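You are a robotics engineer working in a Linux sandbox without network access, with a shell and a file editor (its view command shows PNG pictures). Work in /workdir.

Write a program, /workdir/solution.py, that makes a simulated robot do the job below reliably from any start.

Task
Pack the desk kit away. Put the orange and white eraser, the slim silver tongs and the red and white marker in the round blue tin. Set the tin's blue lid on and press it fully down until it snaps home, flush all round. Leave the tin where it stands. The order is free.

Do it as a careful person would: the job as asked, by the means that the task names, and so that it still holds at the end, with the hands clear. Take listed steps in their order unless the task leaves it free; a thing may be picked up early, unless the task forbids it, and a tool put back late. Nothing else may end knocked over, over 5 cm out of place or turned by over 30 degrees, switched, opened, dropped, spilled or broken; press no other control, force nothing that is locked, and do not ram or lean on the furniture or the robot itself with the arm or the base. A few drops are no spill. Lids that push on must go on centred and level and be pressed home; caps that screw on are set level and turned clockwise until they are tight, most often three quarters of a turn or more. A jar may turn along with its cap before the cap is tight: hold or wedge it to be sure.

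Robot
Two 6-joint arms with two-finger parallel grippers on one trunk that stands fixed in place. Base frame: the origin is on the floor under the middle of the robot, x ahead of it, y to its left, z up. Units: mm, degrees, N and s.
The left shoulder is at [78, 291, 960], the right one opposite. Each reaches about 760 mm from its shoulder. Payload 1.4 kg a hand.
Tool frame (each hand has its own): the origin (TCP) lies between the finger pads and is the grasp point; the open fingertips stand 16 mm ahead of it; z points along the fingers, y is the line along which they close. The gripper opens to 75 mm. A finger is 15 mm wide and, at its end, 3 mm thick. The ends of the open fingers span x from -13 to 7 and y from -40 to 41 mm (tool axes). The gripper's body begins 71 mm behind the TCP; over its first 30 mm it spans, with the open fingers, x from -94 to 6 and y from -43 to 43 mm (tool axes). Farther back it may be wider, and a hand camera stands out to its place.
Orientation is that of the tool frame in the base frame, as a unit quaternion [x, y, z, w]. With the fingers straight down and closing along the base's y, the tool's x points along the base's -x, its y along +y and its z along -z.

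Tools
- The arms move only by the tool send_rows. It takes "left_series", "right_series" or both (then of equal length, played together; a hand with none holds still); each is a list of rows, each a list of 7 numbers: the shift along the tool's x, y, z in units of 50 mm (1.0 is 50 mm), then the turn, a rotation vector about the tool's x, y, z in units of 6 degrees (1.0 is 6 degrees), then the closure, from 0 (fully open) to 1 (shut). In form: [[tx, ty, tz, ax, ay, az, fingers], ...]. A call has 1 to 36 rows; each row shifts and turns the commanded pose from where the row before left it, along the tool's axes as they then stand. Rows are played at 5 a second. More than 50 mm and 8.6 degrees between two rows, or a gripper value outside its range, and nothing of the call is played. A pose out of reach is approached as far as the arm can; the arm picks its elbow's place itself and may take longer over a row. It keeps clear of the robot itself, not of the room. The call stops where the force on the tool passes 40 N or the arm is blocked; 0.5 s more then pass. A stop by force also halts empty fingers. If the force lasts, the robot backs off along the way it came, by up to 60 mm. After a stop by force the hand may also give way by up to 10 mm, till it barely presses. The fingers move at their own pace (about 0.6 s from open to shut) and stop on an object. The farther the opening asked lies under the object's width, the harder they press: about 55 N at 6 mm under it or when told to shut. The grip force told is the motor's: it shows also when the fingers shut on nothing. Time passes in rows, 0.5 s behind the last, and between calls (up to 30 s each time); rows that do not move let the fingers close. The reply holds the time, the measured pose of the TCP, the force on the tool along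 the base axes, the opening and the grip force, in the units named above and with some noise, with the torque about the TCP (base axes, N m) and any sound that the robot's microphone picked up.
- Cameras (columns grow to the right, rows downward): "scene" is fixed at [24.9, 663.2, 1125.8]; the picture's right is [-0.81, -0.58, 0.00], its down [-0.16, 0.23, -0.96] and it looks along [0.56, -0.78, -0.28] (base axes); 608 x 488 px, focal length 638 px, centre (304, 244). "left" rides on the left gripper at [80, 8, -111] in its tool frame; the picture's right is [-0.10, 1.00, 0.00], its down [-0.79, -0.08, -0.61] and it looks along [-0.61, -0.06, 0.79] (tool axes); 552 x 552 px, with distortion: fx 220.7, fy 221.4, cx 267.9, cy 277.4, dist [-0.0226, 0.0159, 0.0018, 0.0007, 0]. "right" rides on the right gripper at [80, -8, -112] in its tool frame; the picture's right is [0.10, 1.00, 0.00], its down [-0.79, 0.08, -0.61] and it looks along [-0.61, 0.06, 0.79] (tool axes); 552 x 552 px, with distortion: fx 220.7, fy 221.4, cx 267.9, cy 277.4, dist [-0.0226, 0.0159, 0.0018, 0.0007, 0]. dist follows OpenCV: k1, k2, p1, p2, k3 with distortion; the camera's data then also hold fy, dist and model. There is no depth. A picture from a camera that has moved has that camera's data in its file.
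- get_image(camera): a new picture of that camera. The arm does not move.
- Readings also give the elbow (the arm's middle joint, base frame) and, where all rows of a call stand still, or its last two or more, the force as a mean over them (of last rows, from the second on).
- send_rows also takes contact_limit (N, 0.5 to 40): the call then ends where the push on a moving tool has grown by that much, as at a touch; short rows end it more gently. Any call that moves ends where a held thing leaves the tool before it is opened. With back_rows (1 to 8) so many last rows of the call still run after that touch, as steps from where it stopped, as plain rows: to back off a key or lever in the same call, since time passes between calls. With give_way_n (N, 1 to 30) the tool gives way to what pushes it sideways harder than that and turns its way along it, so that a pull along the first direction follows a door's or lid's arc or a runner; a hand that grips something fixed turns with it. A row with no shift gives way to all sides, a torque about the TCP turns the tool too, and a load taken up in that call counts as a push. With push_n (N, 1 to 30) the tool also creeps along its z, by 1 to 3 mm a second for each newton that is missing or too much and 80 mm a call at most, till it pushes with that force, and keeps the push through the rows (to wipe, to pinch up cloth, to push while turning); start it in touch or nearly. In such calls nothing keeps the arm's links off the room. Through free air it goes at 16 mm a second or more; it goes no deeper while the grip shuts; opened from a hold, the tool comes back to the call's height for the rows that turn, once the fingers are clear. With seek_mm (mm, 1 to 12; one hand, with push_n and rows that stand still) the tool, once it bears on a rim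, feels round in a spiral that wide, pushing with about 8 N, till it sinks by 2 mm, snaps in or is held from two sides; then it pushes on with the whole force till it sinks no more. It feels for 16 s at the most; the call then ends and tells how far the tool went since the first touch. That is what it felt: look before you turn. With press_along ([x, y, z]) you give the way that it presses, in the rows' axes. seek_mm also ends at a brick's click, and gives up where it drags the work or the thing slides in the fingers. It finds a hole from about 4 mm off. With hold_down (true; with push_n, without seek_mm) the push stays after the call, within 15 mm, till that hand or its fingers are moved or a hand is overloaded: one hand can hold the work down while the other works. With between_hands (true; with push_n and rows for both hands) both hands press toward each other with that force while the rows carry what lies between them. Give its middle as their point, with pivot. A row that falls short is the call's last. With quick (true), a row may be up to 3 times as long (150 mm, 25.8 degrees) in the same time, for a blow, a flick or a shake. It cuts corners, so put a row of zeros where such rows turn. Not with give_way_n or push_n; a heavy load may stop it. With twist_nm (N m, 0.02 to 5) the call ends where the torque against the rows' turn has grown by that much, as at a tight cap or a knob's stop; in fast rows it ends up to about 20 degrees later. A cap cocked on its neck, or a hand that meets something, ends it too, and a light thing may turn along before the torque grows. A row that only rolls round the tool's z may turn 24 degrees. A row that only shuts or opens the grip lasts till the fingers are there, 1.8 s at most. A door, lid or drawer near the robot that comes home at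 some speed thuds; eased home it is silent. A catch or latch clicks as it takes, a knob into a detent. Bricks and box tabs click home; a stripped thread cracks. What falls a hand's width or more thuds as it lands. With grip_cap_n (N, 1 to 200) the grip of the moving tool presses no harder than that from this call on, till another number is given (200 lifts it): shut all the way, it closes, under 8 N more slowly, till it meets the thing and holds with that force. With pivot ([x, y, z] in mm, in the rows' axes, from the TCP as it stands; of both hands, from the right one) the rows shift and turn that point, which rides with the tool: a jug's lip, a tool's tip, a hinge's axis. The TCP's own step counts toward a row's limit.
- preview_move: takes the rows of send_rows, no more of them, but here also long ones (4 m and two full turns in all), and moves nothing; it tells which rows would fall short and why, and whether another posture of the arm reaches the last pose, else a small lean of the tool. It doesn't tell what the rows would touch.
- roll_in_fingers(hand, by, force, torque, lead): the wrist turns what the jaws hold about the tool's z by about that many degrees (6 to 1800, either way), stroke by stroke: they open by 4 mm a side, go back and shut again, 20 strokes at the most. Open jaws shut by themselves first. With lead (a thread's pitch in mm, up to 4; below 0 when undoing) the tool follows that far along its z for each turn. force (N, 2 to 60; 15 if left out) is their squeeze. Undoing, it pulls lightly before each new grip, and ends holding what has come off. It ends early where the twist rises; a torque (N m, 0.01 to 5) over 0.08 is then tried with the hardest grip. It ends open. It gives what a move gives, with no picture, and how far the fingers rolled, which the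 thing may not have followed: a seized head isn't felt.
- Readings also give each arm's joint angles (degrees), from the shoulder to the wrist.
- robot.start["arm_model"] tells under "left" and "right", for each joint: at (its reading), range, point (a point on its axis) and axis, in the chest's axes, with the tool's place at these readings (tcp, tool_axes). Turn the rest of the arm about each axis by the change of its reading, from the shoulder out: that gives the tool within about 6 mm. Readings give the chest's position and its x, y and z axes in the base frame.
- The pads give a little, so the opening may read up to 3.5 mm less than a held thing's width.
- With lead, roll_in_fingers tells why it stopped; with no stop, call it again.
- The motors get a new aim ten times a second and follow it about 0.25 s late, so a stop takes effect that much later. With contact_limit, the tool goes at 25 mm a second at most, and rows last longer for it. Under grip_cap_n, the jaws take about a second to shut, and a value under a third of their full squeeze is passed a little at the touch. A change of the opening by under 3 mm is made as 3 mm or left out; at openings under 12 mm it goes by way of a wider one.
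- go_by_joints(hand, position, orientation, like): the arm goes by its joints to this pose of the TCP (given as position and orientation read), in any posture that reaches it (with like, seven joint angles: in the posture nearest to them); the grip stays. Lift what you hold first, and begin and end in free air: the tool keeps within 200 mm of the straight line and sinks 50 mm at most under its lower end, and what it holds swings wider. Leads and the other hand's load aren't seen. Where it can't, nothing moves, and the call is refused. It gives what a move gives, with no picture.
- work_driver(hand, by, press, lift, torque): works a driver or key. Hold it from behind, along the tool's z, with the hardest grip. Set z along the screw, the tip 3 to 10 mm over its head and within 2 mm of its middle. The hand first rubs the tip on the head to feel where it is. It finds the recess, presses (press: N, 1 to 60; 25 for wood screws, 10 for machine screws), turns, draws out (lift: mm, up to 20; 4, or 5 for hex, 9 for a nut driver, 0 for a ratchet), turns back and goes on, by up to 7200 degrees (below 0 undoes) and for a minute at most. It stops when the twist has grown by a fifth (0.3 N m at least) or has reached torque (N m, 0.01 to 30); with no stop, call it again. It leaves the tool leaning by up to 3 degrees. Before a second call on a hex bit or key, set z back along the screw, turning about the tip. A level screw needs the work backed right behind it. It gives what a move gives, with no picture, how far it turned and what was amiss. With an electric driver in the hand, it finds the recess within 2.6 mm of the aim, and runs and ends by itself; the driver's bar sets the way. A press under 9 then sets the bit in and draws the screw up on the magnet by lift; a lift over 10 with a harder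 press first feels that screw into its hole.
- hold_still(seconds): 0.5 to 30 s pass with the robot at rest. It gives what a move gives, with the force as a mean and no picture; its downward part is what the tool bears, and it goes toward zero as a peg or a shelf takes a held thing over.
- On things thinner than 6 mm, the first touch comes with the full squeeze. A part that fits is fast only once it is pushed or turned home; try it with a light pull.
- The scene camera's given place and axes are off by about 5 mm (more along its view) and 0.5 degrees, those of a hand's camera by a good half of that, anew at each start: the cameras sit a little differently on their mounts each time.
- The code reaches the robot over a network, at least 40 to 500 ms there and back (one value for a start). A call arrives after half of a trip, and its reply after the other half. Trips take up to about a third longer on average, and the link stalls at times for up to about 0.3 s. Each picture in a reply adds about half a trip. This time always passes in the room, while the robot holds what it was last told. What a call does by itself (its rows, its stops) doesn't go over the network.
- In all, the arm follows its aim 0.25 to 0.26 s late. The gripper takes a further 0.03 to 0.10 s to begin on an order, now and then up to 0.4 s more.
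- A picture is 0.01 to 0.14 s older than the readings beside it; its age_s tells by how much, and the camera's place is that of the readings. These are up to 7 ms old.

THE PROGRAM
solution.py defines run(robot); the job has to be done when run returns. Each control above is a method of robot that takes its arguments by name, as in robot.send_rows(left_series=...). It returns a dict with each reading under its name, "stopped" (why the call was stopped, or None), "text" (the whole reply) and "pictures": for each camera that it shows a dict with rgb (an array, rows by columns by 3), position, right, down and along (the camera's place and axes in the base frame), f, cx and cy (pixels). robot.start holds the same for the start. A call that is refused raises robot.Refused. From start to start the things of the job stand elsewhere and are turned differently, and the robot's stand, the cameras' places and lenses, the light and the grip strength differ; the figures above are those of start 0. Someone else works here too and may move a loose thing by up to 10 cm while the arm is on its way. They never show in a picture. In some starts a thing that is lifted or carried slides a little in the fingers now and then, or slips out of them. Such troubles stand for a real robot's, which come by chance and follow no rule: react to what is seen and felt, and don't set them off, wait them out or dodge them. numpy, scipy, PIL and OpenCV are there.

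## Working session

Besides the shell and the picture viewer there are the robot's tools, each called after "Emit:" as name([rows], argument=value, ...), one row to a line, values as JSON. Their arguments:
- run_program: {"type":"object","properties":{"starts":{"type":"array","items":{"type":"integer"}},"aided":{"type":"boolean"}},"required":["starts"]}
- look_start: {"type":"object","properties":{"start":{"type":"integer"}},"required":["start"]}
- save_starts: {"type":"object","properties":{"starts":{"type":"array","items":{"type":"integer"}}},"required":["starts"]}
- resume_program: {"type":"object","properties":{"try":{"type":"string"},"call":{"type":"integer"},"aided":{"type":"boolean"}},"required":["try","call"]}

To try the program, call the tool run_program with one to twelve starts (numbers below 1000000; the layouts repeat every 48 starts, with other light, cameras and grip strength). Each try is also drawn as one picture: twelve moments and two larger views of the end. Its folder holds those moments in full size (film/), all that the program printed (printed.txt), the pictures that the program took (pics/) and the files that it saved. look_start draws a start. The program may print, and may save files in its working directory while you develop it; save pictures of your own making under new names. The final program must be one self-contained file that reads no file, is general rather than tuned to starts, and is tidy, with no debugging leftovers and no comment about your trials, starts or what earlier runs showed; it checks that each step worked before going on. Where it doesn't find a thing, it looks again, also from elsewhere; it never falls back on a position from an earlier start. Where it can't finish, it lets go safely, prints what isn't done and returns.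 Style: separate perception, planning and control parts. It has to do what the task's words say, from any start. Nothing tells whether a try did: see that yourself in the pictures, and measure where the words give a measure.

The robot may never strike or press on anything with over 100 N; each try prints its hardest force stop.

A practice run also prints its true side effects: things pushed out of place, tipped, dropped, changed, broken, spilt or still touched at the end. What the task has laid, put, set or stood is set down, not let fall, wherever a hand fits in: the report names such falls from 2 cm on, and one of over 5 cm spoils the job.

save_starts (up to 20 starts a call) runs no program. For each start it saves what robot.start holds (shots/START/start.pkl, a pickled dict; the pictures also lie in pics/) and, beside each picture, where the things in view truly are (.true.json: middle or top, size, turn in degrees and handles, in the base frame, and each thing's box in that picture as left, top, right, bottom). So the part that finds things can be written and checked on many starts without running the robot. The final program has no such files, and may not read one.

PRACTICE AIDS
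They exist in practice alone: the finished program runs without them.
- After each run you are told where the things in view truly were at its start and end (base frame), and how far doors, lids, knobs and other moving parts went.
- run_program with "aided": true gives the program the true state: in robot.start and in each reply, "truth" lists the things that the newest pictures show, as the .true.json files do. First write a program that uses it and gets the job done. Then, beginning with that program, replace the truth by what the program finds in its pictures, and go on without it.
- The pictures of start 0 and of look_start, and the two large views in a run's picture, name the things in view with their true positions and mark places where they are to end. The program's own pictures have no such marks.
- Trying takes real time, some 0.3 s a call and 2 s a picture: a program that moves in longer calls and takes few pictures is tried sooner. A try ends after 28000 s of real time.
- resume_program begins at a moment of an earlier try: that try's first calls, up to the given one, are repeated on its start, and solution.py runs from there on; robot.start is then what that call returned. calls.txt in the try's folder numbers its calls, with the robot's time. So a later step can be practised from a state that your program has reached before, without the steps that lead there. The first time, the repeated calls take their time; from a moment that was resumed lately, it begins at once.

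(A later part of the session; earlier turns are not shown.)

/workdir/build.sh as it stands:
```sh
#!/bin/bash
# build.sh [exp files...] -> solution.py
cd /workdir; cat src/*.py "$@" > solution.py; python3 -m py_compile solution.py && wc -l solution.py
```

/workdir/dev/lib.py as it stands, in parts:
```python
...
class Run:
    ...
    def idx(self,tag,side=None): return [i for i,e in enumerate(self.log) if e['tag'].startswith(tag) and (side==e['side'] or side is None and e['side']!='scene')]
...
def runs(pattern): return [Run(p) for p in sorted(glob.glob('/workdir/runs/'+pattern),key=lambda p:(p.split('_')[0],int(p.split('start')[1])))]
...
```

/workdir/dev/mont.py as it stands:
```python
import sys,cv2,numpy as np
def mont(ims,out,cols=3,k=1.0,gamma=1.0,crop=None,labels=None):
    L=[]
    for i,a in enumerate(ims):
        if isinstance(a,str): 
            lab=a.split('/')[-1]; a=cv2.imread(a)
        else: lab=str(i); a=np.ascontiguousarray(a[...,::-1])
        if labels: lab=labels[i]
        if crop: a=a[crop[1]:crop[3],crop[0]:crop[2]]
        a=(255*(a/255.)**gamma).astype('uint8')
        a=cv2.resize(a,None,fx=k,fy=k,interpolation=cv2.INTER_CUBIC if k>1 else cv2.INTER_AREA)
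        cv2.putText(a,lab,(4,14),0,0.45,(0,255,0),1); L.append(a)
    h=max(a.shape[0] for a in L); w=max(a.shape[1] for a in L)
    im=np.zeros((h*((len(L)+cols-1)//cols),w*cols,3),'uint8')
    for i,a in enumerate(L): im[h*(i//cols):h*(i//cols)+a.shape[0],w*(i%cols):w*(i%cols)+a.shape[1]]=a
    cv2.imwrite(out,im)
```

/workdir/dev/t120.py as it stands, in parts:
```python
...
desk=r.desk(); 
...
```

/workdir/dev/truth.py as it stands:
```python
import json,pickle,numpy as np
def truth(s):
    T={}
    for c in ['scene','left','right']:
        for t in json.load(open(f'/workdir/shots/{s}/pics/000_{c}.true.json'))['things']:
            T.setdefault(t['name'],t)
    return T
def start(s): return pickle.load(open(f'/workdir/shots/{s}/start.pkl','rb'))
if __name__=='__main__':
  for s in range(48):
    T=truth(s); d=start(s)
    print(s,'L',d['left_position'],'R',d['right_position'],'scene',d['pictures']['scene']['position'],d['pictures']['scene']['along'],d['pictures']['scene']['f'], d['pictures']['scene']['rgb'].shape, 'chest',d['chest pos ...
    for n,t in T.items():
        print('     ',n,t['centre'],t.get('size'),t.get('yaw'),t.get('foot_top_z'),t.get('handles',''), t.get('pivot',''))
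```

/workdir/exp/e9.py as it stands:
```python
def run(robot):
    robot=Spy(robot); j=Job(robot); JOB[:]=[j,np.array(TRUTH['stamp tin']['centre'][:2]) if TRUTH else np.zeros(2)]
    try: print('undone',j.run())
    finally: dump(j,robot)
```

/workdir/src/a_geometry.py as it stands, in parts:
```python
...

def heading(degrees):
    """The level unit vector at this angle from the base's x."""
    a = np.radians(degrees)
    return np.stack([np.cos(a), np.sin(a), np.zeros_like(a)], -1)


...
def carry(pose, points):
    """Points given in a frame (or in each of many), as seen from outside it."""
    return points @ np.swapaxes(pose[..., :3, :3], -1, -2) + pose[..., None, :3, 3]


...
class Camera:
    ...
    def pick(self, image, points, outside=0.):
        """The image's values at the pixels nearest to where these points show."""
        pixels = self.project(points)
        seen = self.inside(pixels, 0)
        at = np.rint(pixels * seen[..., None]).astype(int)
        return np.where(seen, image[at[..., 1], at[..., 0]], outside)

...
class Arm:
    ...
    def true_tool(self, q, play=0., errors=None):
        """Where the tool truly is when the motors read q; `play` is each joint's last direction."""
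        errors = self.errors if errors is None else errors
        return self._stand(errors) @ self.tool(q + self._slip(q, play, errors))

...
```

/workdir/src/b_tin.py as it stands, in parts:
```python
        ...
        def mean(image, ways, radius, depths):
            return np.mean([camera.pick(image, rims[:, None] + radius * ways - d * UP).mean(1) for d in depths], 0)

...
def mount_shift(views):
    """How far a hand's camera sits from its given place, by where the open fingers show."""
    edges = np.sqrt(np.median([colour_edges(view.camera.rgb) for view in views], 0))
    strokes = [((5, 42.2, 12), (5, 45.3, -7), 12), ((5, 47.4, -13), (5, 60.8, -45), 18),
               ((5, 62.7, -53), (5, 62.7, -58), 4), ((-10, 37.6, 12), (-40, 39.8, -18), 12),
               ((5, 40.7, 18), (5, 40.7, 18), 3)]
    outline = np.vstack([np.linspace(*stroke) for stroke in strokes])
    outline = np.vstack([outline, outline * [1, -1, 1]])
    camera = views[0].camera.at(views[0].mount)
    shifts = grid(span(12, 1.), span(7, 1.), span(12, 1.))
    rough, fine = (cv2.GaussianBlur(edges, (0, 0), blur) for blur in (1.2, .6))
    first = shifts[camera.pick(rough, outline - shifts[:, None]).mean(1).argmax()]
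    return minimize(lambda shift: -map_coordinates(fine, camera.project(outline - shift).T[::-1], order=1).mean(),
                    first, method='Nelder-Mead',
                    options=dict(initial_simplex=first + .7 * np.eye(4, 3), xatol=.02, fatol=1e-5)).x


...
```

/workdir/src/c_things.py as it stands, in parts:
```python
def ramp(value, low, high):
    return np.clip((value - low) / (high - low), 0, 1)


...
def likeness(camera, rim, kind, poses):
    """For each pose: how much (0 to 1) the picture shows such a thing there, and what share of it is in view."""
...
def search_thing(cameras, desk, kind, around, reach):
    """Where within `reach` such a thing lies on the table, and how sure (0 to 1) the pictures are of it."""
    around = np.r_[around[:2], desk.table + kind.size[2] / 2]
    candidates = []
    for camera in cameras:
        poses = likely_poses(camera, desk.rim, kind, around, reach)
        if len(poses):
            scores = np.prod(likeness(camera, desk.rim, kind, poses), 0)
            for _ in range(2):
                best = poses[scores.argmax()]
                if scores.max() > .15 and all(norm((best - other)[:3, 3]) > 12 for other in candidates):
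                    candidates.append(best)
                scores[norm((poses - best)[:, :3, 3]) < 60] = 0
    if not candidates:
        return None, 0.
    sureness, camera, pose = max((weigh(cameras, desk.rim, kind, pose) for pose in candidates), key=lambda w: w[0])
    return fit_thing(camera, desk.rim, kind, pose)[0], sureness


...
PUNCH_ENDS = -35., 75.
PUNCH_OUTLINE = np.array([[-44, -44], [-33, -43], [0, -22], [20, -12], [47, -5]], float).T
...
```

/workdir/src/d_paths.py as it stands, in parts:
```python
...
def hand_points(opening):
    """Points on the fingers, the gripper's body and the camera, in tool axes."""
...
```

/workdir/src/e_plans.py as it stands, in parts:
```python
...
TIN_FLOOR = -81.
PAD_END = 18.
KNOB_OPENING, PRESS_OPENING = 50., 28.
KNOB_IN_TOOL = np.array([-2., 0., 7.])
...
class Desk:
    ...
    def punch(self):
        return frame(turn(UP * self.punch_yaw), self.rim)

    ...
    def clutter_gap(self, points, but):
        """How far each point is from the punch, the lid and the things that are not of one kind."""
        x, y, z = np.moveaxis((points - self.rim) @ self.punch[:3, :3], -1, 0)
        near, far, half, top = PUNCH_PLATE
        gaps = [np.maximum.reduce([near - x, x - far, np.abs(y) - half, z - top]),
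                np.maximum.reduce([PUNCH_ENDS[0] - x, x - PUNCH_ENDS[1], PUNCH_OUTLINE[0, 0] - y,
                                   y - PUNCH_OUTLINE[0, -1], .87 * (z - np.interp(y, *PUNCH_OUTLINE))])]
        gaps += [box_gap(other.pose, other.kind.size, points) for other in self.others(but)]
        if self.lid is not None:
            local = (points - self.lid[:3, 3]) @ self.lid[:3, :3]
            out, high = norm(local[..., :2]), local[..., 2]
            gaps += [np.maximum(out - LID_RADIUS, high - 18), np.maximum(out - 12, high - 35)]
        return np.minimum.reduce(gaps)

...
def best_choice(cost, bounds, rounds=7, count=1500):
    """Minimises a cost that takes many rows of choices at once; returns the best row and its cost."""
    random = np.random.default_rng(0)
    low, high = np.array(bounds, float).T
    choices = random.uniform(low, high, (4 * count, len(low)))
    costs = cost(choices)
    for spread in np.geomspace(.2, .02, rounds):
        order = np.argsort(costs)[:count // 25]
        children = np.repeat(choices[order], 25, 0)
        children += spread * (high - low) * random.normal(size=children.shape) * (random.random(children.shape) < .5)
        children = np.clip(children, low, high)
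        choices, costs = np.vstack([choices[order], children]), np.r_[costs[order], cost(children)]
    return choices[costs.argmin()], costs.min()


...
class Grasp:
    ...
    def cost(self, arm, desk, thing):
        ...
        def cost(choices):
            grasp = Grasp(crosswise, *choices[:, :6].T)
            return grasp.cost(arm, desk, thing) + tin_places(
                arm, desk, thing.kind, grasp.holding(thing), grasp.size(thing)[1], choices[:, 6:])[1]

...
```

```bash
cd /workdir; cp -r src src_bak_1500; python3 - <<'EOF'
import re
def sub(f,a,b,n=1):
    s=open(f).read(); assert s.count(a)==n,(f,a,s.count(a)); open(f,'w').write(s.replace(a,b))
sub('src/a_geometry.py','''def heading(degrees):''','''def in_batches(function, rows, size):
    """The function's values for all rows, worked out a few at a time to spare memory."""
    return np.concatenate([function(rows[first:first + size]) for first in range(0, len(rows), size)])


def heading(degrees):''')
sub('src/b_tin.py','''    first = shifts[camera.pick(rough, outline - shifts[:, None]).mean(1).argmax()]
''','''    first = shifts[in_batches(lambda some: camera.pick(rough, outline - some[:, None]).mean(1), shifts, 500).argmax()]
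''')
sub('src/c_things.py','''            scores = np.prod(likeness(camera, desk.rim, kind, poses), 0)
''','''            scores = in_batches(lambda some: np.prod(likeness(camera, desk.rim, kind, some), 0), poses, 1500)
''')
sub('src/e_plans.py','''    costs = cost(choices)
    for spread''','''    costs = in_batches(cost, choices, 500)
    for spread''')
sub('src/e_plans.py','''np.r_[costs[order], cost(children)]''','''np.r_[costs[order], in_batches(cost, children, 500)]''')
EOF
cd dev; python3 t120.py
```

```text
base rss 297.4765625
search_tin peak MB 36 t 0.3
trace peak MB 8 t 0.3
trace15 peak MB 57 t 1.4
mount peak MB 91 t 0.5
punch peak MB 4 t 0.2
eraser peak MB 30 t 3.6
tongs peak MB 36 t 4.3
marker peak MB 21 t 0.7
lid peak MB 62 t 2.4
plan eraser peak MB 22 t 14.7
plan tongs peak MB 22 t 6.7
plan marker peak MB 23 t 7.4
shift peak MB 27 t 17.3
shift peak MB 45 t 1.6
plan lid peak MB 13 t 0.2
rss 383.75
```

```bash
cd /workdir/dev; python3 - <<'EOF'
import pickle
D=pickle.load(open('/workdir/runs/036_start293/log.pkl','rb'))
for e in D['log']:
    if e['tag'].startswith(('set','inside')):
        print(e['tag'],[ (n,{k:v for k,v in t.items() if k not in('name','box')}) for n,t in e['truth'].items() if 'punch' in n])
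print(D['log'][0]['known'].keys())
EOF
```

```text
inside none [('hole punch lever', {'centre': [399.0, 435.0, 787.0], 'handles': [[381.0, 454.0, 801.0]], 'moves': 'turns', 'axis': [-0.71, -0.71, 0.0], 'pivot': [427.0, 407.0, 763.0], 'now': -0.0, 'shut_open': [0.0, 16.0]}), ('hole punch', {'centre': [407.0, 428.0, 748.0], 'size': [115.0, 105.0, 38.0], 'yaw': -135.0, 'tilt': 0, 'foot_top_z': [729.0, 767.0]})]
inside none [('hole punch lever', {'centre': [399.0, 435.0, 787.0], 'handles': [[381.0, 454.0, 801.0]], 'moves': 'turns', 'axis': [-0.71, -0.71, 0.0], 'pivot': [427.0, 407.0, 763.0], 'now': -0.0, 'shut_open': [0.0, 16.0]}), ('hole punch', {'centre': [407.0, 428.0, 748.0], 'size': [115.0, 105.0, 38.0], 'yaw': -135.0, 'tilt': 0, 'foot_top_z': [729.0, 767.0]})]
set eraser [('hole punch', {'centre': [407.0, 428.0, 748.0], 'size': [115.0, 105.0, 38.0], 'yaw': -135.0, 'tilt': 0, 'foot_top_z': [729.0, 767.0]}), ('hole punch lever', {'centre': [398.0, 437.0, 783.0], 'handles': [[379.0, 456.0, 795.0]], 'moves': 'turns', 'axis': [-0.71, -0.71, 0.0], 'pivot': [427.0, 408.0, 763.0], 'now': 5.2, 'shut_open': [0.0, 16.0]})]
inside eraser [('hole punch lever', {'centre': [400.0, 435.0, 787.0], 'handles': [[381.0, 454.0, 801.0]], 'moves': 'turns', 'axis': [-0.71, -0.71, 0.0], 'pivot': [427.0, 408.0, 763.0], 'now': -0.0, 'shut_open': [0.0, 16.0]}), ('hole punch', {'centre': [407.0, 428.0, 748.0], 'size': [115.0, 105.0, 38.0], 'yaw': -135.0, 'tilt': 0, 'foot_top_z': [729.0, 767.0]})]
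inside eraser [('hole punch lever', {'centre': [400.0, 435.0, 787.0], 'handles': [[381.0, 454.0, 801.0]], 'moves': 'turns', 'axis': [-0.71, -0.71, 0.0], 'pivot': [427.0, 408.0, 763.0], 'now': -0.0, 'shut_open': [0.0, 16.0]}), ('hole punch', {'centre': [407.0, 428.0, 748.0], 'size': [115.0, 105.0, 38.0], 'yaw': -135.0, 'tilt': 0, 'foot_top_z': [729.0, 767.0]})]
set tongs [('hole punch lever', {'centre': [400.0, 435.0, 787.0], 'handles': [[381.0, 454.0, 801.0]], 'moves': 'turns', 'axis': [-0.71, -0.71, 0.0], 'pivot': [427.0, 408.0, 763.0], 'now': -0.0, 'shut_open': [0.0, 16.0]}), ('hole punch', {'centre': [407.0, 428.0, 748.0], 'size': [115.0, 105.0, 38.0], 'yaw': -135.0, 'tilt': 0, 'foot_top_z': [729.0, 767.0]})]
inside tongs [('hole punch lever', {'centre': [399.0, 436.0, 787.0], 'handles': [[380.0, 455.0, 801.0]], 'moves': 'turns', 'axis': [-0.71, -0.71, 0.0], 'pivot': [427.0, 408.0, 763.0], 'now': -0.0, 'shut_open': [0.0, 16.0]}), ('hole punch', {'centre': [406.0, 429.0, 748.0], 'size': [115.0, 105.0, 38.0], 'yaw': -135.0, 'tilt': 0, 'foot_top_z': [729.0, 767.0]})]
inside tongs [('hole punch lever', {'centre': [399.0, 436.0, 787.0], 'handles': [[380.0, 455.0, 801.0]], 'moves': 'turns', 'axis': [-0.71, -0.71, 0.0], 'pivot': [427.0, 408.0, 763.0], 'now': -0.0, 'shut_open': [0.0, 16.0]}), ('hole punch', {'centre': [406.0, 429.0, 748.0], 'size': [115.0, 105.0, 38.0], 'yaw': -135.0, 'tilt': 0, 'foot_top_z': [729.0, 767.0]})]
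set marker [('hole punch lever', {'centre': [399.0, 436.0, 787.0], 'handles': [[380.0, 455.0, 801.0]], 'moves': 'turns', 'axis': [-0.71, -0.71, 0.0], 'pivot': [427.0, 408.0, 763.0], 'now': -0.0, 'shut_open': [0.0, 16.0]}), ('hole punch', {'centre': [406.0, 429.0, 748.0], 'size': [115.0, 105.0, 38.0], 'yaw': -135.0, 'tilt': 0, 'foot_top_z': [729.0, 767.0]})]
inside marker [('hole punch lever', {'centre': [399.0, 436.0, 787.0], 'handles': [[380.0, 455.0, 801.0]], 'moves': 'turns', 'axis': [-0.71, -0.71, 0.0], 'pivot': [426.0, 408.0, 763.0], 'now': -0.0, 'shut_open': [0.0, 16.0]}), ('hole punch', {'centre': [406.0, 429.0, 748.0], 'size': [115.0, 105.0, 38.0], 'yaw': -135.0, 'tilt': 0, 'foot_top_z': [729.0, 767.0]})]
inside marker [('hole punch lever', {'centre': [399.0, 436.0, 787.0], 'handles': [[380.0, 455.0, 801.0]], 'moves': 'turns', 'axis': [-0.71, -0.71, 0.0], 'pivot': [426.0, 408.0, 763.0], 'now': -0.0, 'shut_open': [0.0, 16.0]}), ('hole punch', {'centre': [406.0, 429.0, 748.0], 'size': [115.0, 105.0, 38.0], 'yaw': -135.0, 'tilt': 0, 'foot_top_z': [729.0, 767.0]})]
dict_keys(['eraser', 'stamp tin', 'stamp tongs', 'marker pen', 'lid', 'hole punch lever', 'hole punch', 'stamp tongs leg', 'rubber stamp'])
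```

```bash
cd /workdir/dev; cat > lever.py <<'EOF'
import pickle,glob,sys
for p in sorted(glob.glob('/workdir/runs/'+sys.argv[1]+'/log.pkl')):
    D=pickle.load(open(p,'rb'))
    out=[]
    for e in D['log']:
        if e['tag'].startswith(('set','inside')) and 'hole punch lever' in e['truth']:
            n=e['truth']['hole punch lever']['now']
            if abs(n)>.2: out.append((e['tag'],n))
    print(p.split('/')[-2],out)
EOF
python3 lever.py '03[3-6]*'
```

```text
033_start249 [('set eraser', 2.2)]
033_start297 []
033_start308 []
033_start323 []
033_start324 []
033_start328 []
033_start329 []
033_start335 []
033_start345 [('set eraser', 3.2), ('set marker', 3.8)]
034_start288 []
034_start290 []
034_start297 []
034_start301 []
034_start329 []
035_start288 []
035_start289 []
035_start290 []
035_start293 []
035_start294 []
035_start297 []
035_start301 []
035_start308 []
035_start323 []
035_start328 []
035_start329 []
035_start335 []
036_start290 []
036_start291 []
036_start293 [('set eraser', 5.2)]
036_start294 []
036_start301 []
036_start308 []
036_start317 []
036_start323 []
036_start328 []
036_start329 []
036_start335 []
```

```bash
cd /workdir/dev; cat > t121.py <<'EOF'
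from lib import *
def note(*a): pass
for r in runs('036_start29[0134]')+runs('036_start3*'):
    desk=r.desk(); desk.punch_yaw=r.D['punch']; desk.things={}; desk.lid=None
    for i in r.idx('set'):
        e=r.log[i]; arm=r.arms[e['side']]; P=arm.true_tool(e['q'],e['play'])
        pts=carry(P,hand_points(e['opening'])); g=desk.clutter_gap(pts,None); j=g.argmin()
        pts2=carry(P,hand_points(e['opening']+9)); g2=desk.clutter_gap(pts2,None); j2=g2.argmin()
        loc=(pts-desk.rim)@desk.punch[:3,:3]; loc2=(pts2-desk.rim)@desk.punch[:3,:3]
        t=e['truth'].get('hole punch lever')
        print(r.name,e['tag'],'open',e['opening'],'gap',g[j].round(1),loc[j],hand_points(e['opening'])[j],'opened',g2[j2].round(1),loc2[j2],'lever',t and t['now'],'yaw err',round((r.D['punch']-(r.T0['stamp tin']['yaw']-180)+180)%360-180,1))
EOF
python3 t121.py
```

```text
036_start290 set eraser open 21.5 gap 1.6 [-35.2 -35.2 -41.4] [  0.  -13.7  18. ] opened 2.1 [-33.3 -39.3 -41.1] lever -0.0 yaw err 1.5
036_start290 set tongs open 7.4 gap 5.3 [ 14.8 -32.9 -36.9] [ 6.   7.2 18. ] opened 3.0 [ 15.1 -28.5 -36.7] lever -0.0 yaw err 1.5
036_start290 set marker open 15.8 gap -0.8 [-30.7 -32.8 -43.8] [ 6.  11.4 18. ] opened -3.9 [-30.8 -28.3 -44.5] lever -0.0 yaw err 1.5
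036_start291 set eraser open 21.4 gap 2.9 [ 14.4 -46.9 -43.9] [ 6.  16.9  3.2] opened -1.0 [ 15.6 -42.7 -45.1] lever -0.0 yaw err 1.5
036_start291 set tongs open 7.6 gap -0.8 [ -2.7 -35.  -44.1] [ 6.   7.3 18. ] opened -3.5 [ -1.9 -30.8 -45.6] lever -0.0 yaw err 1.5
036_start291 set marker open 16.4 gap 6.7 [-36.5   8.8  -9.9] [  6.   33.3 -45.8] opened 3.5 [-35.6  12.9 -11.5] lever -0.0 yaw err 1.5
036_start293 set eraser open 61.6 gap 1.9 [-36.9  46.  -18.2] [-87.9  46.5 -48.3] opened 2.7 [ 28.3 -46.1 -40.9] lever 5.2 yaw err 0.0
036_start293 set tongs open 7.6 gap -2.2 [ 15.9 -30.7 -44.1] [ 0.   6.8 18. ] opened -5.2 [ 15.9 -26.3 -44.6] lever -0.0 yaw err 0.0
036_start293 set marker open 16.2 gap -1.7 [-18.3 -25.3 -40.1] [ 6.  11.6 18. ] opened -3.4 [-18.3 -20.8 -39.2] lever -0.0 yaw err 0.0
036_start294 set eraser open 62.2 gap 0.7 [-32.7 -44.7 -44.4] [-15.1  34.5   5.6] opened 2.2 [-37.2 -44.6 -44.6] lever -0.0 yaw err -0.0
036_start294 set tongs open 7.2 gap -1.3 [-24.5 -31.2 -43.4] [ 6.   7.1 18. ] opened -3.7 [-24.8 -26.7 -43.3] lever -0.0 yaw err -0.0
036_start294 set marker open 16.1 gap 0.2 [  0.7 -25.3 -37.9] [ 6.  11.6 18. ] opened -1.7 [  0.7 -20.9 -37.2] lever -0.0 yaw err -0.0
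036_start301 set eraser open 21.4 gap 3.0 [ 11.3 -47.  -42. ] [ 6.  16.9  3.2] opened 0.7 [ 12.2 -42.8 -43. ] lever -0.0 yaw err 0.0
036_start301 set tongs open 7.5 gap -0.6 [  9.3 -33.  -43.7] [ 6.   7.2 18. ] opened -2.8 [  9.7 -28.5 -43.4] lever -0.0 yaw err 0.0
036_start301 set marker open 19.2 gap -0.2 [ 23.6 -29.2 -40.9] [ 6.  13.1 18. ] opened -2.2 [ 23.8 -24.8 -40.3] lever -0.0 yaw err 0.0
036_start308 set eraser open 21.4 gap 0.2 [ -8.9 -41.1 -43.6] [ 6.  18.7 -4.1] opened -2.0 [ -3.8 -42.  -49.3] lever -0.0 yaw err 3.0
036_start308 set tongs open 7.4 gap -1.3 [ -3.9 -33.6 -44.6] [ 6.   7.2 18. ] opened -3.7 [ -3.2 -29.2 -44.9] lever -0.0 yaw err 3.0
036_start308 set marker open 15.8 gap 7.3 [ 10.  -29.4 -32.3] [ 6.  11.4 18. ] opened 4.7 [ 10.5 -25.  -32.5] lever -0.0 yaw err 3.0
036_start317 set eraser open 21.7 gap 1.7 [-36.7 -27.9 -38.5] [-6.  12.9 18. ] opened 4.8 [-39.8 -24.6 -38.8] lever -0.0 yaw err 1.5
036_start317 set tongs open 7.2 gap 12.6 [ -3.2 -32.6 -28.3] [ 6.   7.1 18. ] opened 9.9 [ -2.5 -28.1 -28.5] lever -0.0 yaw err 1.5
036_start317 set marker open 16.0 gap 14.1 [ 23.5 -32.2 -26.2] [ 6.  11.5 18. ] opened 11.0 [ 23.9 -27.8 -27.1] lever -0.0 yaw err 1.5
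036_start323 set eraser open 22.2 gap -1.5 [ 14.8 -40.5 -45.4] [ 6.  14.6 18. ] opened -3.5 [ 13.7 -36.5 -47.3] lever -0.0 yaw err 1.5
036_start323 set tongs open 7.4 gap 2.6 [-34.6  -6.8 -23.3] [  6.   18.9 -25.5] opened -0.9 [-33.6  -2.6 -24.7] lever -0.0 yaw err 1.5
036_start323 set marker open 15.9 gap 7.8 [-38.3  -1.  -13.7] [  6.   26.6 -32.2] opened 4.6 [-37.4   3.1 -15.2] lever -0.0 yaw err 1.5
036_start328 set eraser open 22.2 gap -0.7 [ 30.8 -40.5 -44.5] [ 6.  14.6 18. ] opened -2.3 [ 30.7 -36.3 -46. ] lever -0.0 yaw err 0.0
036_start328 set tongs open 7.4 gap 1.8 [-36.8  -6.  -25.4] [  6.   18.9 -25.5] opened -1.2 [-30.7  -7.7 -28.3] lever -0.0 yaw err 0.0
036_start328 set marker open 16.0 gap 5.2 [-38.9  -5.3 -19.4] [  6.   23.2 -25.5] opened 2.8 [-37.8  -1.4 -21.3] lever -0.0 yaw err 0.0
036_start329 set eraser open 21.6 gap -0.3 [ 12.4 -41.2 -44.1] [ 6.  14.3 18. ] opened -2.2 [ 10.6 -37.5 -46. ] lever -0.0 yaw err 0.0
036_start329 set tongs open 7.6 gap 1.4 [ -3.8 -33.7 -41.4] [ 6.   7.3 18. ] opened -1.7 [ -2.8 -29.5 -42.7] lever -0.0 yaw err 0.0
036_start329 set marker open 16.9 gap 0.8 [-31.6  -1.3 -21.9] [  6.   27.1 -32.2] opened -2.4 [-30.8   2.9 -23.4] lever -0.0 yaw err 0.0
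036_start335 set eraser open 21.6 gap -0.8 [-33.    0.1 -22.8] [  6.   38.  -52.9] opened -4.1 [-27.1  -1.1 -27.4] lever -0.0 yaw err 1.5
036_start335 set tongs open 7.5 gap -1.6 [-33.  -27.8 -41.6] [ 0.   6.7 18. ] opened -2.5 [-32.5 -23.6 -42.8] lever -0.0 yaw err 1.5
036_start335 set marker open 15.9 gap 9.9 [-29.3   6.2  -7.6] [  6.   33.1 -45.8] opened 6.5 [-28.9  10.2  -9.5] lever -0.0 yaw err 1.5
```

```bash
cd /workdir; python3 - <<'EOF'
def sub(f,a,b,n=1):
    s=open(f).read(); assert s.count(a)==n,(f,a,s.count(a)); open(f,'w').write(s.replace(a,b))
sub('src/e_plans.py','''        gaps = [np.maximum.reduce([near - x, x - far, np.abs(y) - half, z - top]),
                np.maximum.reduce([PUNCH_ENDS[0] - x, x - PUNCH_ENDS[1], PUNCH_OUTLINE[0, 0] - y,
                                   y - PUNCH_OUTLINE[0, -1], .87 * (z - np.interp(y, *PUNCH_OUTLINE))])]
''','''        plate = np.maximum.reduce([near - x, x - far, np.abs(y) - half, z - top])
        lever = np.maximum.reduce([PUNCH_ENDS[0] - x, x - PUNCH_ENDS[1], PUNCH_OUTLINE[0, 0] - y,
                                   y - PUNCH_OUTLINE[0, -1], .87 * (z - np.interp(y, *PUNCH_OUTLINE))])
        gaps = [plate, lever - LEVER_BERTH * ramp(y, 0, 40)]
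''')
sub('src/e_plans.py','''PAD_END = 18.
''','''LEVER_BERTH = 11.                       # around the free end of the punch's lever, which gives at a touch
PAD_END = 18.
''')
EOF
cat dev/t99.py; ls dev/*.txt dev/*.out 2>/dev/null | tail
```

```text
from lib import *
from multiprocessing import Pool
def f(s):
    d=true_desk(truth(s)); out=f'{s:2d} '
    arms=[Arm(start(s),side) for side in ('left','right')]
    for k in KINDS:
        th=d.things[k]; res=[]
        for a in sorted(arms,key=lambda a:norm(th.centre-a.base)):
            g,c=plan_packing(a,d,th); res.append((c,a.sign,a,g))
            if c<EASY or (k is not ERASER and c<4): break
        c,side,a,g=min(res,key=lambda r:r[0]); H=g.holding(th)[0]
        gc=grasp_cost([a],d,th)
        out+=f'| {k.name[0]}{"l" if side>0 else "r"} {c:.1f} g{gc:.1f} '
        if gc>EASY:
            p=plan_shifting(arms,d,th)
            if p[-1]<gc: out+=f'SHIFT {p[-1]:.1f} '
        if k is ERASER:
            goal,rc,air=plan_release(a,d,k,H,g.size(th)[1]); P=inverse(d.punch)@goal@H
            out+=f'y{P[1,3]:.0f} f{P[2,3]+75:.0f} low{lowest(P,k.points)+81:.0f} a{g.along[0]:.0f} r{g.roll[0]:.0f}{"X" if g.crosswise else ""} '
        del d.things[k]
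    return out
if __name__=='__main__':
    with Pool(2) as p: print('\n'.join(p.map(f,range(48),1)))
dev/o.txt
dev/p0.txt
dev/p1.txt
```

```bash
cd /workdir/dev; export OMP_NUM_THREADS=1 OPENBLAS_NUM_THREADS=1; time python3 t99.py > t99_b.txt; cat t99_b.txt
```

```text
Still running in the background as job /tmp/bash_jobs.1000/88fd56134be5 (pid 10795).
```

```bash
cd /workdir/dev; cat t99_b.txt; cat /tmp/bash_jobs.1000/88fd56134be5/stderr
```

```text
 0 | er 3.2 g0.0 y-59 f22 low0 a18 r-7 | tl 0.8 g0.0 | ml 1.0 g0.1 
 1 | er 2.8 g0.3 y-58 f22 low0 a19 r1 | tl 0.7 g0.0 | ml 1.0 g0.1 
 2 | er 3.0 g0.1 y-58 f23 low-0 a18 r-3 | tl 0.4 g0.1 | ml 0.7 g0.2 
 3 | er 3.2 g0.2 y-66 f22 low0 a19 r-9 | tl 1.4 g0.1 | ml 1.6 g0.2 
 4 | er 2.9 g0.0 y-58 f22 low-0 a18 r-2 | tl 0.5 g0.0 | ml 0.8 g0.4 
 5 | el 3.2 g0.4 y-68 f18 low0 a11 r9 | tl 1.0 g0.6 | ml 0.2 g0.0 
 6 | el 3.2 g0.1 y-64 f24 low0 a17 r-3 | tl 0.7 g0.6 | ml 0.7 g0.2 
 7 | er 4.2 g0.5 y-58 f21 low0 a18 r-12 | tl 1.1 g0.0 | ml 1.5 g0.1 
 8 | er 3.6 g0.3 y-58 f21 low0 a20 r1 | tl 0.8 g0.0 | ml 1.1 g0.0 
 9 | er 2.8 g0.5 y-58 f21 low0 a16 r-6 | tl 3.2 g2.8 SHIFT 1.6 | ml 1.1 g0.0 
10 | er 3.9 g0.0 y-53 f27 low4 a20 r-4 | tl 0.5 g0.0 | ml 0.7 g0.2 
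11 | el 3.3 g0.2 y-66 f22 low-0 a12 r-5 | tl 0.3 g0.0 | ml 0.5 g0.2 
12 | el 2.8 g0.1 y-55 f32 low22 a-10 r-3 | tl 0.3 g0.0 | ml 0.6 g0.0 
13 | el 2.8 g0.2 y-65 f21 low-0 a15 r-1 | tl 0.4 g0.0 | ml 0.6 g0.2 
14 | er 2.7 g0.0 y-58 f22 low-0 a18 r-1 | tl 0.6 g0.0 | ml 0.8 g0.0 
15 | el 4.1 g0.6 y-67 f22 low4 a14 r9 | tl 0.6 g0.0 | ml 0.7 g0.0 
16 | er 2.9 g0.5 y-58 f22 low-0 a19 r-5 | tl 0.5 g0.0 | ml 0.7 g0.0 
17 | el 3.8 g0.0 y-63 f25 low4 a18 r-2 | tl 0.8 g0.0 | ml 0.9 g0.0 
18 | er 3.0 g0.4 y-67 f18 low0 a14 r-9 | tl 0.7 g0.0 | ml 0.8 g0.2 
19 | er 3.2 g0.0 y-21 f22 low0 a20 r-3 | tl 1.0 g0.0 | ml 1.2 g0.0 
20 | el 7.0 g0.5 y-64 f29 low18 a-2 r13 | tl 0.7 g0.0 | ml 2.5 g1.8 SHIFT 1.5 
21 | el 4.3 g0.1 y-60 f25 low7 a20 r5 | tl 0.6 g0.0 | ml 0.9 g0.4 
22 | el 3.6 g0.1 y-67 f18 low2 a-9 r3 | tl 0.5 g0.0 | ml 0.9 g0.2 
23 | el 3.9 g0.1 y-65 f25 low14 a-9 r-8 | tl 0.6 g0.0 | ml 0.8 g0.1 
24 | el 2.7 g0.0 y-65 f21 low-0 a16 r-3 | tl 0.4 g0.0 | ml 0.6 g0.0 
25 | el 3.6 g0.1 y-66 f24 low-0 a11 r-3 | tl 0.4 g0.0 | ml 0.6 g0.0 
26 | er 2.8 g0.4 y-67 f14 low1 a-7 r-10 | tl 0.8 g0.0 | ml 1.2 g0.1 
27 | er 2.7 g0.0 y-58 f22 low0 a18 r-2 | tl 0.6 g0.0 | ml 0.8 g0.0 
28 | el 3.5 g0.1 y-67 f17 low3 a-8 r-5 | tl 0.5 g0.0 | ml 0.8 g0.2 
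29 | er 3.5 g0.0 y-33 f24 low0 a20 r4 | tl 2.0 g1.5 | ml 1.1 g0.1 
30 | el 2.6 g0.0 y-65 f21 low0 a13 r-3 | tl 0.3 g0.0 | ml 0.4 g0.2 
31 | el 3.8 g0.0 y-65 f25 low0 a16 r-3 | tl 1.1 g0.7 | ml 1.6 g1.4 
32 | el 4.1 g0.1 y-62 f26 low12 a17 r3 | tl 0.5 g0.0 | ml 0.7 g0.1 
33 | er 3.0 g0.4 y-58 f22 low0 a20 r5 | tl 0.8 g0.0 | ml 0.9 g0.1 
34 | er 3.9 g0.1 y-66 f22 low0 a19 r-10 | tl 0.9 g0.0 | ml 1.1 g0.4 
35 | er 6.5 g0.0 y-57 f32 low8 a20 r-6 | tl 2.0 g0.1 | ml 3.1 g1.0 
36 | el 3.1 g0.2 y-65 f19 low3 a-17 r-3 | tl 0.4 g0.0 | ml 2.6 g1.9 SHIFT 1.5 
37 | er 3.4 g0.3 y-56 f31 low18 a-9 r-7 | tl 0.5 g0.0 | ml 0.8 g0.2 
38 | er 4.1 g0.0 y-53 f27 low5 a18 r-7 | tl 1.1 g0.0 | ml 1.6 g0.7 
39 | er 2.6 g0.1 y-59 f22 low-0 a16 r-0 | tr 0.3 g0.0 | ml 1.1 g0.0 
40 | er 7.0 g0.4 y-55 f30 low7 a20 r-14 | tl 4.5 g0.0 | ml 6.2 g0.8 
41 | er 6.1 g0.0 y-56 f30 low5 a20 r-8 | tl 2.9 g0.3 | ml 2.4 g0.1 
42 | el 3.6 g0.1 y-65 f23 low-0 a17 r5 | tl 0.5 g0.0 | ml 1.2 g1.0 
43 | el 2.5 g0.0 y-67 f18 low-0 a13 r-3 | tl 0.3 g0.0 | ml 0.5 g0.0 
44 | er 2.9 g0.0 y-59 f22 low0 a18 r-3 | tl 0.5 g0.1 | ml 0.6 g0.3 
45 | er 4.0 g0.5 y-64 f21 low-0 a20 r-12 | tl 0.8 g0.1 | ml 1.0 g0.1 
46 | el 2.9 g0.1 y-66 f21 low0 a18 r-4 | tl 0.4 g0.0 | ml 0.6 g0.3 
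47 | el 5.7 g0.0 y-60 f31 low12 a20 r-5 | tl 1.2 g0.2 | ml 5.0 g4.1 SHIFT 1.5 

real	14m26.265s
user	23m36.497s
sys	4m0.040s
```

```bash
cd /workdir; ./build.sh exp/log.py exp/e9.py; rm -f runs/0[01]*/log.pkl.bak
```

```text
2076 solution.py
```

Emit:
run_program(starts=[288,293,435,436,439,440,442,443,444,447,448,449], aided=true)

```text
start 288: the program ran to its end; ended at 390 s after 230 calls; force stops 0; side effects: none; picture: runs/037_start288/film.png
truly, at the start (base frame, mm): eraser middle [448.0, -50.0, 731.0], turned 104.0 degrees; stamp tin middle [605.0, -50.0, 767.0], turned 180.0 degrees; stamp tongs middle [445.0, 165.0, 726.0], turned 86.0 degrees; marker pen middle [590.0, 200.0, 734.0], turned -67.0 degrees; lid middle [555.0, -290.0, 742.0], turned 180.0 degrees; stamp tongs leg middle [455.0, 164.0, 731.0], turned to -0.0 degrees (shut 0.0, open 4.0); hole punch lever middle [625.0, -40.0, 787.0], turned to -0.0 degrees (shut 0.0, open 16.0); hole punch middle [625.0, -50.0, 748.0], turned 180.0 degrees
truly, at the end (base frame, mm): eraser middle [615.0, -116.0, 754.0], turned 90.0 degrees; stamp tin middle [605.0, -50.0, 767.0], turned 180.0 degrees; stamp tongs middle [595.0, -86.0, 768.0], turned 90.0 degrees; marker pen middle [602.0, -80.0, 783.0], turned -2.0 degrees; lid middle [605.0, -50.0, 814.0], turned -157.0 degrees
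truly, parts that move: stamp tongs leg turns from 0 (shut) to 4 (open) degrees: -0 at the start, -0 to 2.4 on the way, 0.5 at the end; hole punch lever turns from 0 (shut) to 16 (open) degrees: -0 at the start, -0 to -0 on the way, -0 at the end
undone []

start 293: the program ran to its end; ended at 395 s after 236 calls; force stops 0; side effects: none; picture: runs/037_start293/film.png
truly, at the start (base frame, mm): eraser middle [287.0, 308.0, 731.0], turned -30.0 degrees; stamp tin middle [392.0, 414.0, 767.0], turned -135.0 degrees; stamp tongs middle [190.0, 465.0, 726.0], turned 45.0 degrees; marker pen middle [333.0, 644.0, 734.0], turned 17.0 degrees; lid middle [527.0, 209.0, 742.0], turned -135.0 degrees; hole punch lever middle [399.0, 435.0, 787.0], turned to -0.0 degrees (shut 0.0, open 16.0); hole punch middle [407.0, 428.0, 748.0], turned -135.0 degrees; stamp tongs leg middle [197.0, 458.0, 731.0], turned to -0.0 degrees (shut 0.0, open 4.0)
truly, at the end (base frame, mm): stamp tin middle [394.0, 413.0, 767.0], turned -136.0 degrees; lid middle [394.0, 413.0, 813.0], turned -106.0 degrees
truly, parts that move: hole punch lever turns from 0 (shut) to 16 (open) degrees: -0 at the start, -0 to -0 on the way, -0 at the end; stamp tongs leg turns from 0 (shut) to 4 (open) degrees: -0 at the start, -0 to 3.8 on the way, -0 at the end
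undone []

start 435: the program ran to its end; ended at 382 s after 213 calls; force stops 0; side effects: none; picture: runs/037_start435/film.png
truly, at the start (base frame, mm): eraser middle [471.0, -76.0, 731.0], turned 83.0 degrees; stamp tin middle [620.0, -90.0, 767.0], turned 180.0 degrees; stamp tongs middle [601.0, 61.0, 726.0], turned -111.0 degrees; marker pen middle [645.0, 186.0, 734.0], turned -47.0 degrees; lid middle [570.0, -330.0, 742.0], turned 180.0 degrees; hole punch lever middle [640.0, -80.0, 787.0], turned to -0.0 degrees (shut 0.0, open 16.0); stamp tongs leg middle [591.0, 64.0, 731.0], turned to -0.0 degrees (shut 0.0, open 4.0); hole punch middle [640.0, -90.0, 748.0], turned 180.0 degrees
truly, at the end (base frame, mm): eraser middle [623.0, -159.0, 735.0], turned -7.0 degrees; stamp tin middle [620.0, -90.0, 767.0], turned 180.0 degrees; stamp tongs middle [596.0, -153.0, 745.0], turned -7.0 degrees; marker pen middle [616.0, -147.0, 752.0], turned -7.0 degrees; lid middle [620.0, -90.0, 813.0], turned -156.0 degrees; stamp tongs leg middle [585.0, -153.0, 743.0], turned to -0.0 degrees (shut 0.0, open 4.0)
truly, parts that move: hole punch lever turns from 0 (shut) to 16 (open) degrees: -0 at the start, -0 to -0 on the way, -0 at the end; stamp tongs leg turns from 0 (shut) to 4 (open) degrees: -0 at the start, -0 to 4 on the way, -0 at the end
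undone []

start 436: the program ran to its end; ended at 397 s after 222 calls; force stops 0; side effects: none; picture: runs/037_start436/film.png
truly, at the start (base frame, mm): eraser middle [423.0, -54.0, 731.0], turned -41.0 degrees; stamp tin middle [570.0, 15.0, 767.0], turned 180.0 degrees; stamp tongs middle [490.0, 180.0, 726.0], turned 42.0 degrees; marker pen middle [675.0, 179.0, 734.0], turned -157.0 degrees; lid middle [520.0, -225.0, 742.0], turned 180.0 degrees; stamp tongs leg middle [497.0, 172.0, 731.0], turned to -0.0 degrees (shut 0.0, open 4.0); hole punch lever middle [590.0, 25.0, 787.0], turned to -0.0 degrees (shut 0.0, open 16.0); hole punch middle [590.0, 15.0, 748.0], turned 180.0 degrees
truly, at the end (base frame, mm): stamp tin middle [570.0, 15.0, 767.0], turned 180.0 degrees; lid middle [570.0, 15.0, 814.0], turned -157.0 degrees
truly, parts that move: stamp tongs leg turns from 0 (shut) to 4 (open) degrees: -0 at the start, -0 to 0.6 on the way, 0.4 at the end; hole punch lever turns from 0 (shut) to 16 (open) degrees: -0 at the start, -0 to -0 on the way, -0 at the end
undone []

start 439: the program ran to its end; ended at 458 s after 241 calls; force stops 0; side effects: none; picture: runs/037_start439/film.png
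truly, at the start (base frame, mm): eraser middle [485.0, -76.0, 731.0], turned -92.0 degrees; stamp tin middle [620.0, -74.0, 767.0], turned 180.0 degrees; stamp tongs middle [512.0, 116.0, 726.0], turned -158.0 degrees; marker pen middle [638.0, 186.0, 734.0], turned -169.0 degrees; lid middle [570.0, -314.0, 742.0], turned 180.0 degrees; stamp tongs leg middle [508.0, 125.0, 731.0], turned to -0.0 degrees (shut 0.0, open 4.0); hole punch lever middle [640.0, -64.0, 787.0], turned to -0.0 degrees (shut 0.0, open 16.0); hole punch middle [640.0, -74.0, 748.0], turned 180.0 degrees
truly, at the end (base frame, mm): eraser middle [628.0, -139.0, 755.0], turned -107.0 degrees; stamp tin middle [620.0, -74.0, 767.0], turned 180.0 degrees; stamp tongs middle [607.0, -110.0, 770.0], turned -83.0 degrees; marker pen middle [614.0, -106.0, 783.0], turned 172.0 degrees; lid middle [620.0, -74.0, 813.0], turned -156.0 degrees
truly, parts that move: stamp tongs leg turns from 0 (shut) to 4 (open) degrees: -0 at the start, -0 to 3.1 on the way, 0.2 at the end; hole punch lever turns from 0 (shut) to 16 (open) degrees: -0 at the start, -0 to -0 on the way, -0 at the end
eraser: it slipped out of the fingers
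undone []

start 440: the program ran to its end; ended at 477 s after 232 calls; force stops 0; side effects: none; picture: runs/037_start440/film.png
truly, at the start (base frame, mm): eraser middle [437.0, -114.0, 731.0], turned 66.0 degrees; stamp tin middle [570.0, -82.0, 767.0], turned 180.0 degrees; stamp tongs middle [482.0, 176.0, 726.0], turned -83.0 degrees; marker pen middle [570.0, 218.0, 734.0], turned 85.0 degrees; lid middle [520.0, -322.0, 742.0], turned 180.0 degrees; stamp tongs leg middle [472.0, 174.0, 731.0], turned to -0.0 degrees (shut 0.0, open 4.0); hole punch lever middle [590.0, -72.0, 787.0], turned to -0.0 degrees (shut 0.0, open 16.0); hole punch middle [590.0, -82.0, 748.0], turned 180.0 degrees
truly, at the end (base frame, mm): eraser middle [574.0, -158.0, 735.0], turned 3.0 degrees; stamp tin middle [570.0, -82.0, 767.0], turned 180.0 degrees; stamp tongs middle [572.0, -142.0, 730.0], turned -87.0 degrees; marker pen middle [572.0, -140.0, 751.0], turned -177.0 degrees; lid middle [570.0, -82.0, 813.0], turned -153.0 degrees
truly, parts that move: stamp tongs leg turns from 0 (shut) to 4 (open) degrees: -0 at the start, -0 to 4 on the way, -0 at the end; hole punch lever turns from 0 (shut) to 16 (open) degrees: -0 at the start, -0 to -0 on the way, -0 at the end
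undone []

start 442: the program ran to its end; ended at 415 s after 230 calls; force stops 0; side effects: eraser was let fall 2 cm into its place; picture: runs/037_start442/film.png
truly, at the start (base frame, mm): eraser middle [415.0, -111.0, 731.0], turned -108.0 degrees; stamp tin middle [605.0, 50.0, 767.0], turned 180.0 degrees; stamp tongs middle [448.0, 213.0, 726.0], turned 77.0 degrees; marker pen middle [668.0, 286.0, 734.0], turned 174.0 degrees; lid middle [555.0, -190.0, 742.0], turned 180.0 degrees; stamp tongs leg middle [458.0, 210.0, 731.0], turned to -0.0 degrees (shut 0.0, open 4.0); hole punch lever middle [625.0, 60.0, 787.0], turned to -0.0 degrees (shut 0.0, open 16.0); hole punch middle [625.0, 50.0, 748.0], turned 180.0 degrees
truly, at the end (base frame, mm): stamp tin middle [605.0, 50.0, 767.0], turned 180.0 degrees; lid middle [605.0, 50.0, 814.0], turned -159.0 degrees
truly, parts that move: stamp tongs leg turns from 0 (shut) to 4 (open) degrees: -0 at the start, -0 to 4 on the way, 0.3 at the end; hole punch lever turns from 0 (shut) to 16 (open) degrees: -0 at the start, -0 to -0 on the way, -0 at the end
undone []

start 443: the program ran to its end; ended at 375 s after 214 calls; force stops 0; side effects: none; picture: runs/037_start443/film.png
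truly, at the start (base frame, mm): eraser middle [428.0, 105.0, 731.0], turned 107.0 degrees; stamp tin middle [570.0, 68.0, 767.0], turned 180.0 degrees; stamp tongs middle [502.0, 238.0, 726.0], turned -155.0 degrees; marker pen middle [693.0, 260.0, 734.0], turned 11.0 degrees; lid middle [520.0, -172.0, 742.0], turned -180.0 degrees; stamp tongs leg middle [498.0, 247.0, 731.0], turned to -0.0 degrees (shut 0.0, open 4.0); hole punch lever middle [590.0, 78.0, 787.0], turned to -0.0 degrees (shut 0.0, open 16.0); hole punch middle [590.0, 68.0, 748.0], turned 180.0 degrees
truly, at the end (base frame, mm): stamp tin middle [570.0, 68.0, 767.0], turned -180.0 degrees; lid middle [570.0, 68.0, 814.0], turned -159.0 degrees
truly, parts that move: stamp tongs leg turns from 0 (shut) to 4 (open) degrees: -0 at the start, -0 to 1.1 on the way, 0.5 at the end; hole punch lever turns from 0 (shut) to 16 (open) degrees: -0 at the start, -0 to -0 on the way, -0 at the end
undone []

start 444: the program ran to its end; ended at 433 s after 232 calls; force stops 0; side effects: none; picture: runs/037_start444/film.png
truly, at the start (base frame, mm): eraser middle [426.0, 2.0, 731.0], turned 174.0 degrees; stamp tin middle [570.0, 67.0, 767.0], turned 180.0 degrees; stamp tongs middle [412.0, 174.0, 726.0], turned -9.0 degrees; marker pen middle [562.0, 280.0, 734.0], turned -173.0 degrees; lid middle [520.0, -173.0, 742.0], turned -180.0 degrees; stamp tongs leg middle [410.0, 164.0, 731.0], turned to -0.0 degrees (shut 0.0, open 4.0); hole punch lever middle [590.0, 77.0, 787.0], turned to -0.0 degrees (shut 0.0, open 16.0); hole punch middle [590.0, 67.0, 748.0], turned 180.0 degrees
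truly, at the end (base frame, mm): stamp tin middle [570.0, 67.0, 767.0], turned -180.0 degrees; lid middle [570.0, 67.0, 813.0], turned -159.0 degrees
truly, parts that move: stamp tongs leg turns from 0 (shut) to 4 (open) degrees: -0 at the start, -0 to 2.8 on the way, 0.5 at the end; hole punch lever turns from 0 (shut) to 16 (open) degrees: -0 at the start, -0 to -0 on the way, -0 at the end
undone []

start 447: the program ran to its end; ended at 544 s after 306 calls; force stops 0; side effects: none; picture: runs/037_start447/film.png
truly, at the start (base frame, mm): eraser middle [432.0, -91.0, 731.0], turned -104.0 degrees; stamp tin middle [570.0, -34.0, 767.0], turned 180.0 degrees; stamp tongs middle [428.0, 87.0, 726.0], turned 153.0 degrees; marker pen middle [567.0, 221.0, 734.0], turned 54.0 degrees; lid middle [520.0, -274.0, 742.0], turned 180.0 degrees; stamp tongs leg middle [433.0, 96.0, 731.0], turned to -0.0 degrees (shut 0.0, open 4.0); hole punch lever middle [590.0, -24.0, 787.0], turned to -0.0 degrees (shut 0.0, open 16.0); hole punch middle [590.0, -34.0, 748.0], turned 180.0 degrees
truly, at the end (base frame, mm): eraser middle [576.0, -110.0, 735.0], turned 4.0 degrees; stamp tin middle [570.0, -34.0, 767.0], turned 180.0 degrees; stamp tongs middle [552.0, -92.0, 742.0], turned 75.0 degrees; marker pen middle [569.0, -90.0, 750.0], turned -1.0 degrees; lid middle [571.0, -34.0, 814.0], turned -157.0 degrees
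truly, parts that move: stamp tongs leg turns from 0 (shut) to 4 (open) degrees: -0 at the start, -0 to 4 on the way, 0.3 at the end; hole punch lever turns from 0 (shut) to 16 (open) degrees: -0 at the start, -0 to -0 on the way, -0 at the end
tongs: it slipped out of the fingers
marker: it slipped out of the fingers
lid: it slipped out of the fingers
undone []

start 448: the program ran to its end; ended at 530 s after 246 calls; force stops 0; side effects: none; picture: runs/037_start448/film.png
truly, at the start (base frame, mm): eraser middle [435.0, -32.0, 731.0], turned -71.0 degrees; stamp tin middle [570.0, -15.0, 767.0], turned 180.0 degrees; stamp tongs middle [418.0, 156.0, 726.0], turned 171.0 degrees; marker pen middle [559.0, 248.0, 734.0], turned 160.0 degrees; lid middle [520.0, -255.0, 742.0], turned 180.0 degrees; stamp tongs leg middle [420.0, 166.0, 731.0], turned to -0.0 degrees (shut 0.0, open 4.0); hole punch lever middle [590.0, -5.0, 787.0], turned to -0.0 degrees (shut 0.0, open 16.0)
truly, at the end (base frame, mm): eraser middle [576.0, -86.0, 735.0], turned 179.0 degrees; stamp tin middle [570.0, -15.0, 767.0], turned 180.0 degrees; stamp tongs middle [585.0, -75.0, 744.0], turned -80.0 degrees; marker pen middle [568.0, -67.0, 757.0], turned -180.0 degrees; lid middle [570.0, -15.0, 813.0], turned -156.0 degrees
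truly, parts that move: stamp tongs leg turns from 0 (shut) to 4 (open) degrees: -0 at the start, -0 to 3.4 on the way, 0.1 at the end; hole punch lever turns from 0 (shut) to 16 (open) degrees: -0 at the start, -0 to -0 on the way, -0 at the end
eraser: it slipped out of the fingers
undone []

start 449: the program ran to its end; ended at 385 s after 211 calls; force stops 0; side effects: none; picture: runs/037_start449/film.png
truly, at the start (base frame, mm): eraser middle [464.0, 36.0, 731.0], turned -117.0 degrees; stamp tin middle [626.0, 0.0, 767.0], turned 180.0 degrees; stamp tongs middle [484.0, 226.0, 726.0], turned 10.0 degrees; marker pen middle [573.0, 272.0, 734.0], turned -172.0 degrees; lid middle [576.0, -240.0, 742.0], turned 180.0 degrees; stamp tongs leg middle [486.0, 216.0, 731.0], turned to -0.0 degrees (shut 0.0, open 4.0); hole punch lever middle [646.0, 10.0, 787.0], turned to -0.0 degrees (shut 0.0, open 16.0); hole punch middle [646.0, 0.0, 748.0], turned 180.0 degrees
truly, at the end (base frame, mm): eraser middle [634.0, -70.0, 735.0], turned 2.0 degrees; stamp tin middle [626.0, 0.0, 767.0], turned 180.0 degrees; stamp tongs middle [613.0, -65.0, 746.0], turned -101.0 degrees; marker pen middle [621.0, -55.0, 753.0], turned 173.0 degrees; lid middle [626.0, 0.0, 814.0], turned -159.0 degrees
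truly, parts that move: stamp tongs leg turns from 0 (shut) to 4 (open) degrees: -0 at the start, -0 to 0.8 on the way, 0 at the end; hole punch lever turns from 0 (shut) to 16 (open) degrees: -0 at the start, -0 to -0 on the way, -0 at the end
undone []
```

```bash
cd /workdir; cat > final.py <<'EOF'
"""src/*.py without the development hooks -> solution.py"""
import glob,re,py_compile,sys
text=''.join(open(f).read() for f in sorted(glob.glob('/workdir/src/*.py')))
hook=re.compile(r'^\s*(note|tag|check_held|check_lying|check_inside|check_lid)\(.*\)\s*$')
out='\n'.join(l for l in text.split('\n') if not hook.match(l))
dest=sys.argv[1] if len(sys.argv)>1 else '/workdir/solution.py'
open(dest,'w').write(out); py_compile.compile(dest,doraise=True); print(len(out.split('\n')),'lines')
EOF
python3 final.py /tmp/sol.py; grep -nE '\b(note|tag|check_held|check_lying|check_inside|check_lid)\(' /tmp/sol.py; awk 'length>120{print FILENAME":"FNR": "length}' /tmp/sol.py; python3 -m pyflakes /tmp/sol.py 2>&1 | head; python3 - <<'EOF'
import ast,re
src=open('/tmp/sol.py').read(); t=ast.parse(src)
names=set()
for n in ast.walk(t):
    if isinstance(n,(ast.FunctionDef,ast.ClassDef)): names.add(n.name)
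    if isinstance(n,ast.Name) and isinstance(n.ctx,ast.Store): names.add(n.id)
    if isinstance(n,ast.Attribute) and isinstance(n.ctx,ast.Store): names.add(n.attr)
    if isinstance(n,ast.alias): names.add(n.asname or n.name)
    if isinstance(n,ast.arg): names.add(n.arg)
for n in sorted(names):
    if len(re.findall(r'\b'+n+r'\b',src))<2: print('once',n)
# unused locals
for f in ast.walk(t):
    if isinstance(f,ast.FunctionDef):
        st={n.id for n in ast.walk(f) if isinstance(n,ast.Name) and isinstance(n.ctx,ast.Store)}|{a.arg for a in f.args.args}
        ld={n.id for n in ast.walk(f) if isinstance(n,ast.Name) and isinstance(n.ctx,ast.Load)}
        u=st-ld-{'_','self'}
        if u: print('unused in',f.name,u)
EOF
```

```text
1962 lines
/tmp/sol.py:617: 126
/tmp/sol.py:626: 122
/tmp/sol.py:665: 122
/tmp/sol.py:804: 127
/tmp/sol.py:835: 126
/tmp/sol.py:1000: 121
/tmp/sol.py:1130: 121
/tmp/sol.py:1142: 121
/tmp/sol.py:1175: 123
/tmp/sol.py:1292: 127
/tmp/sol.py:1615: 121
python3.13: No module named pyflakes
```

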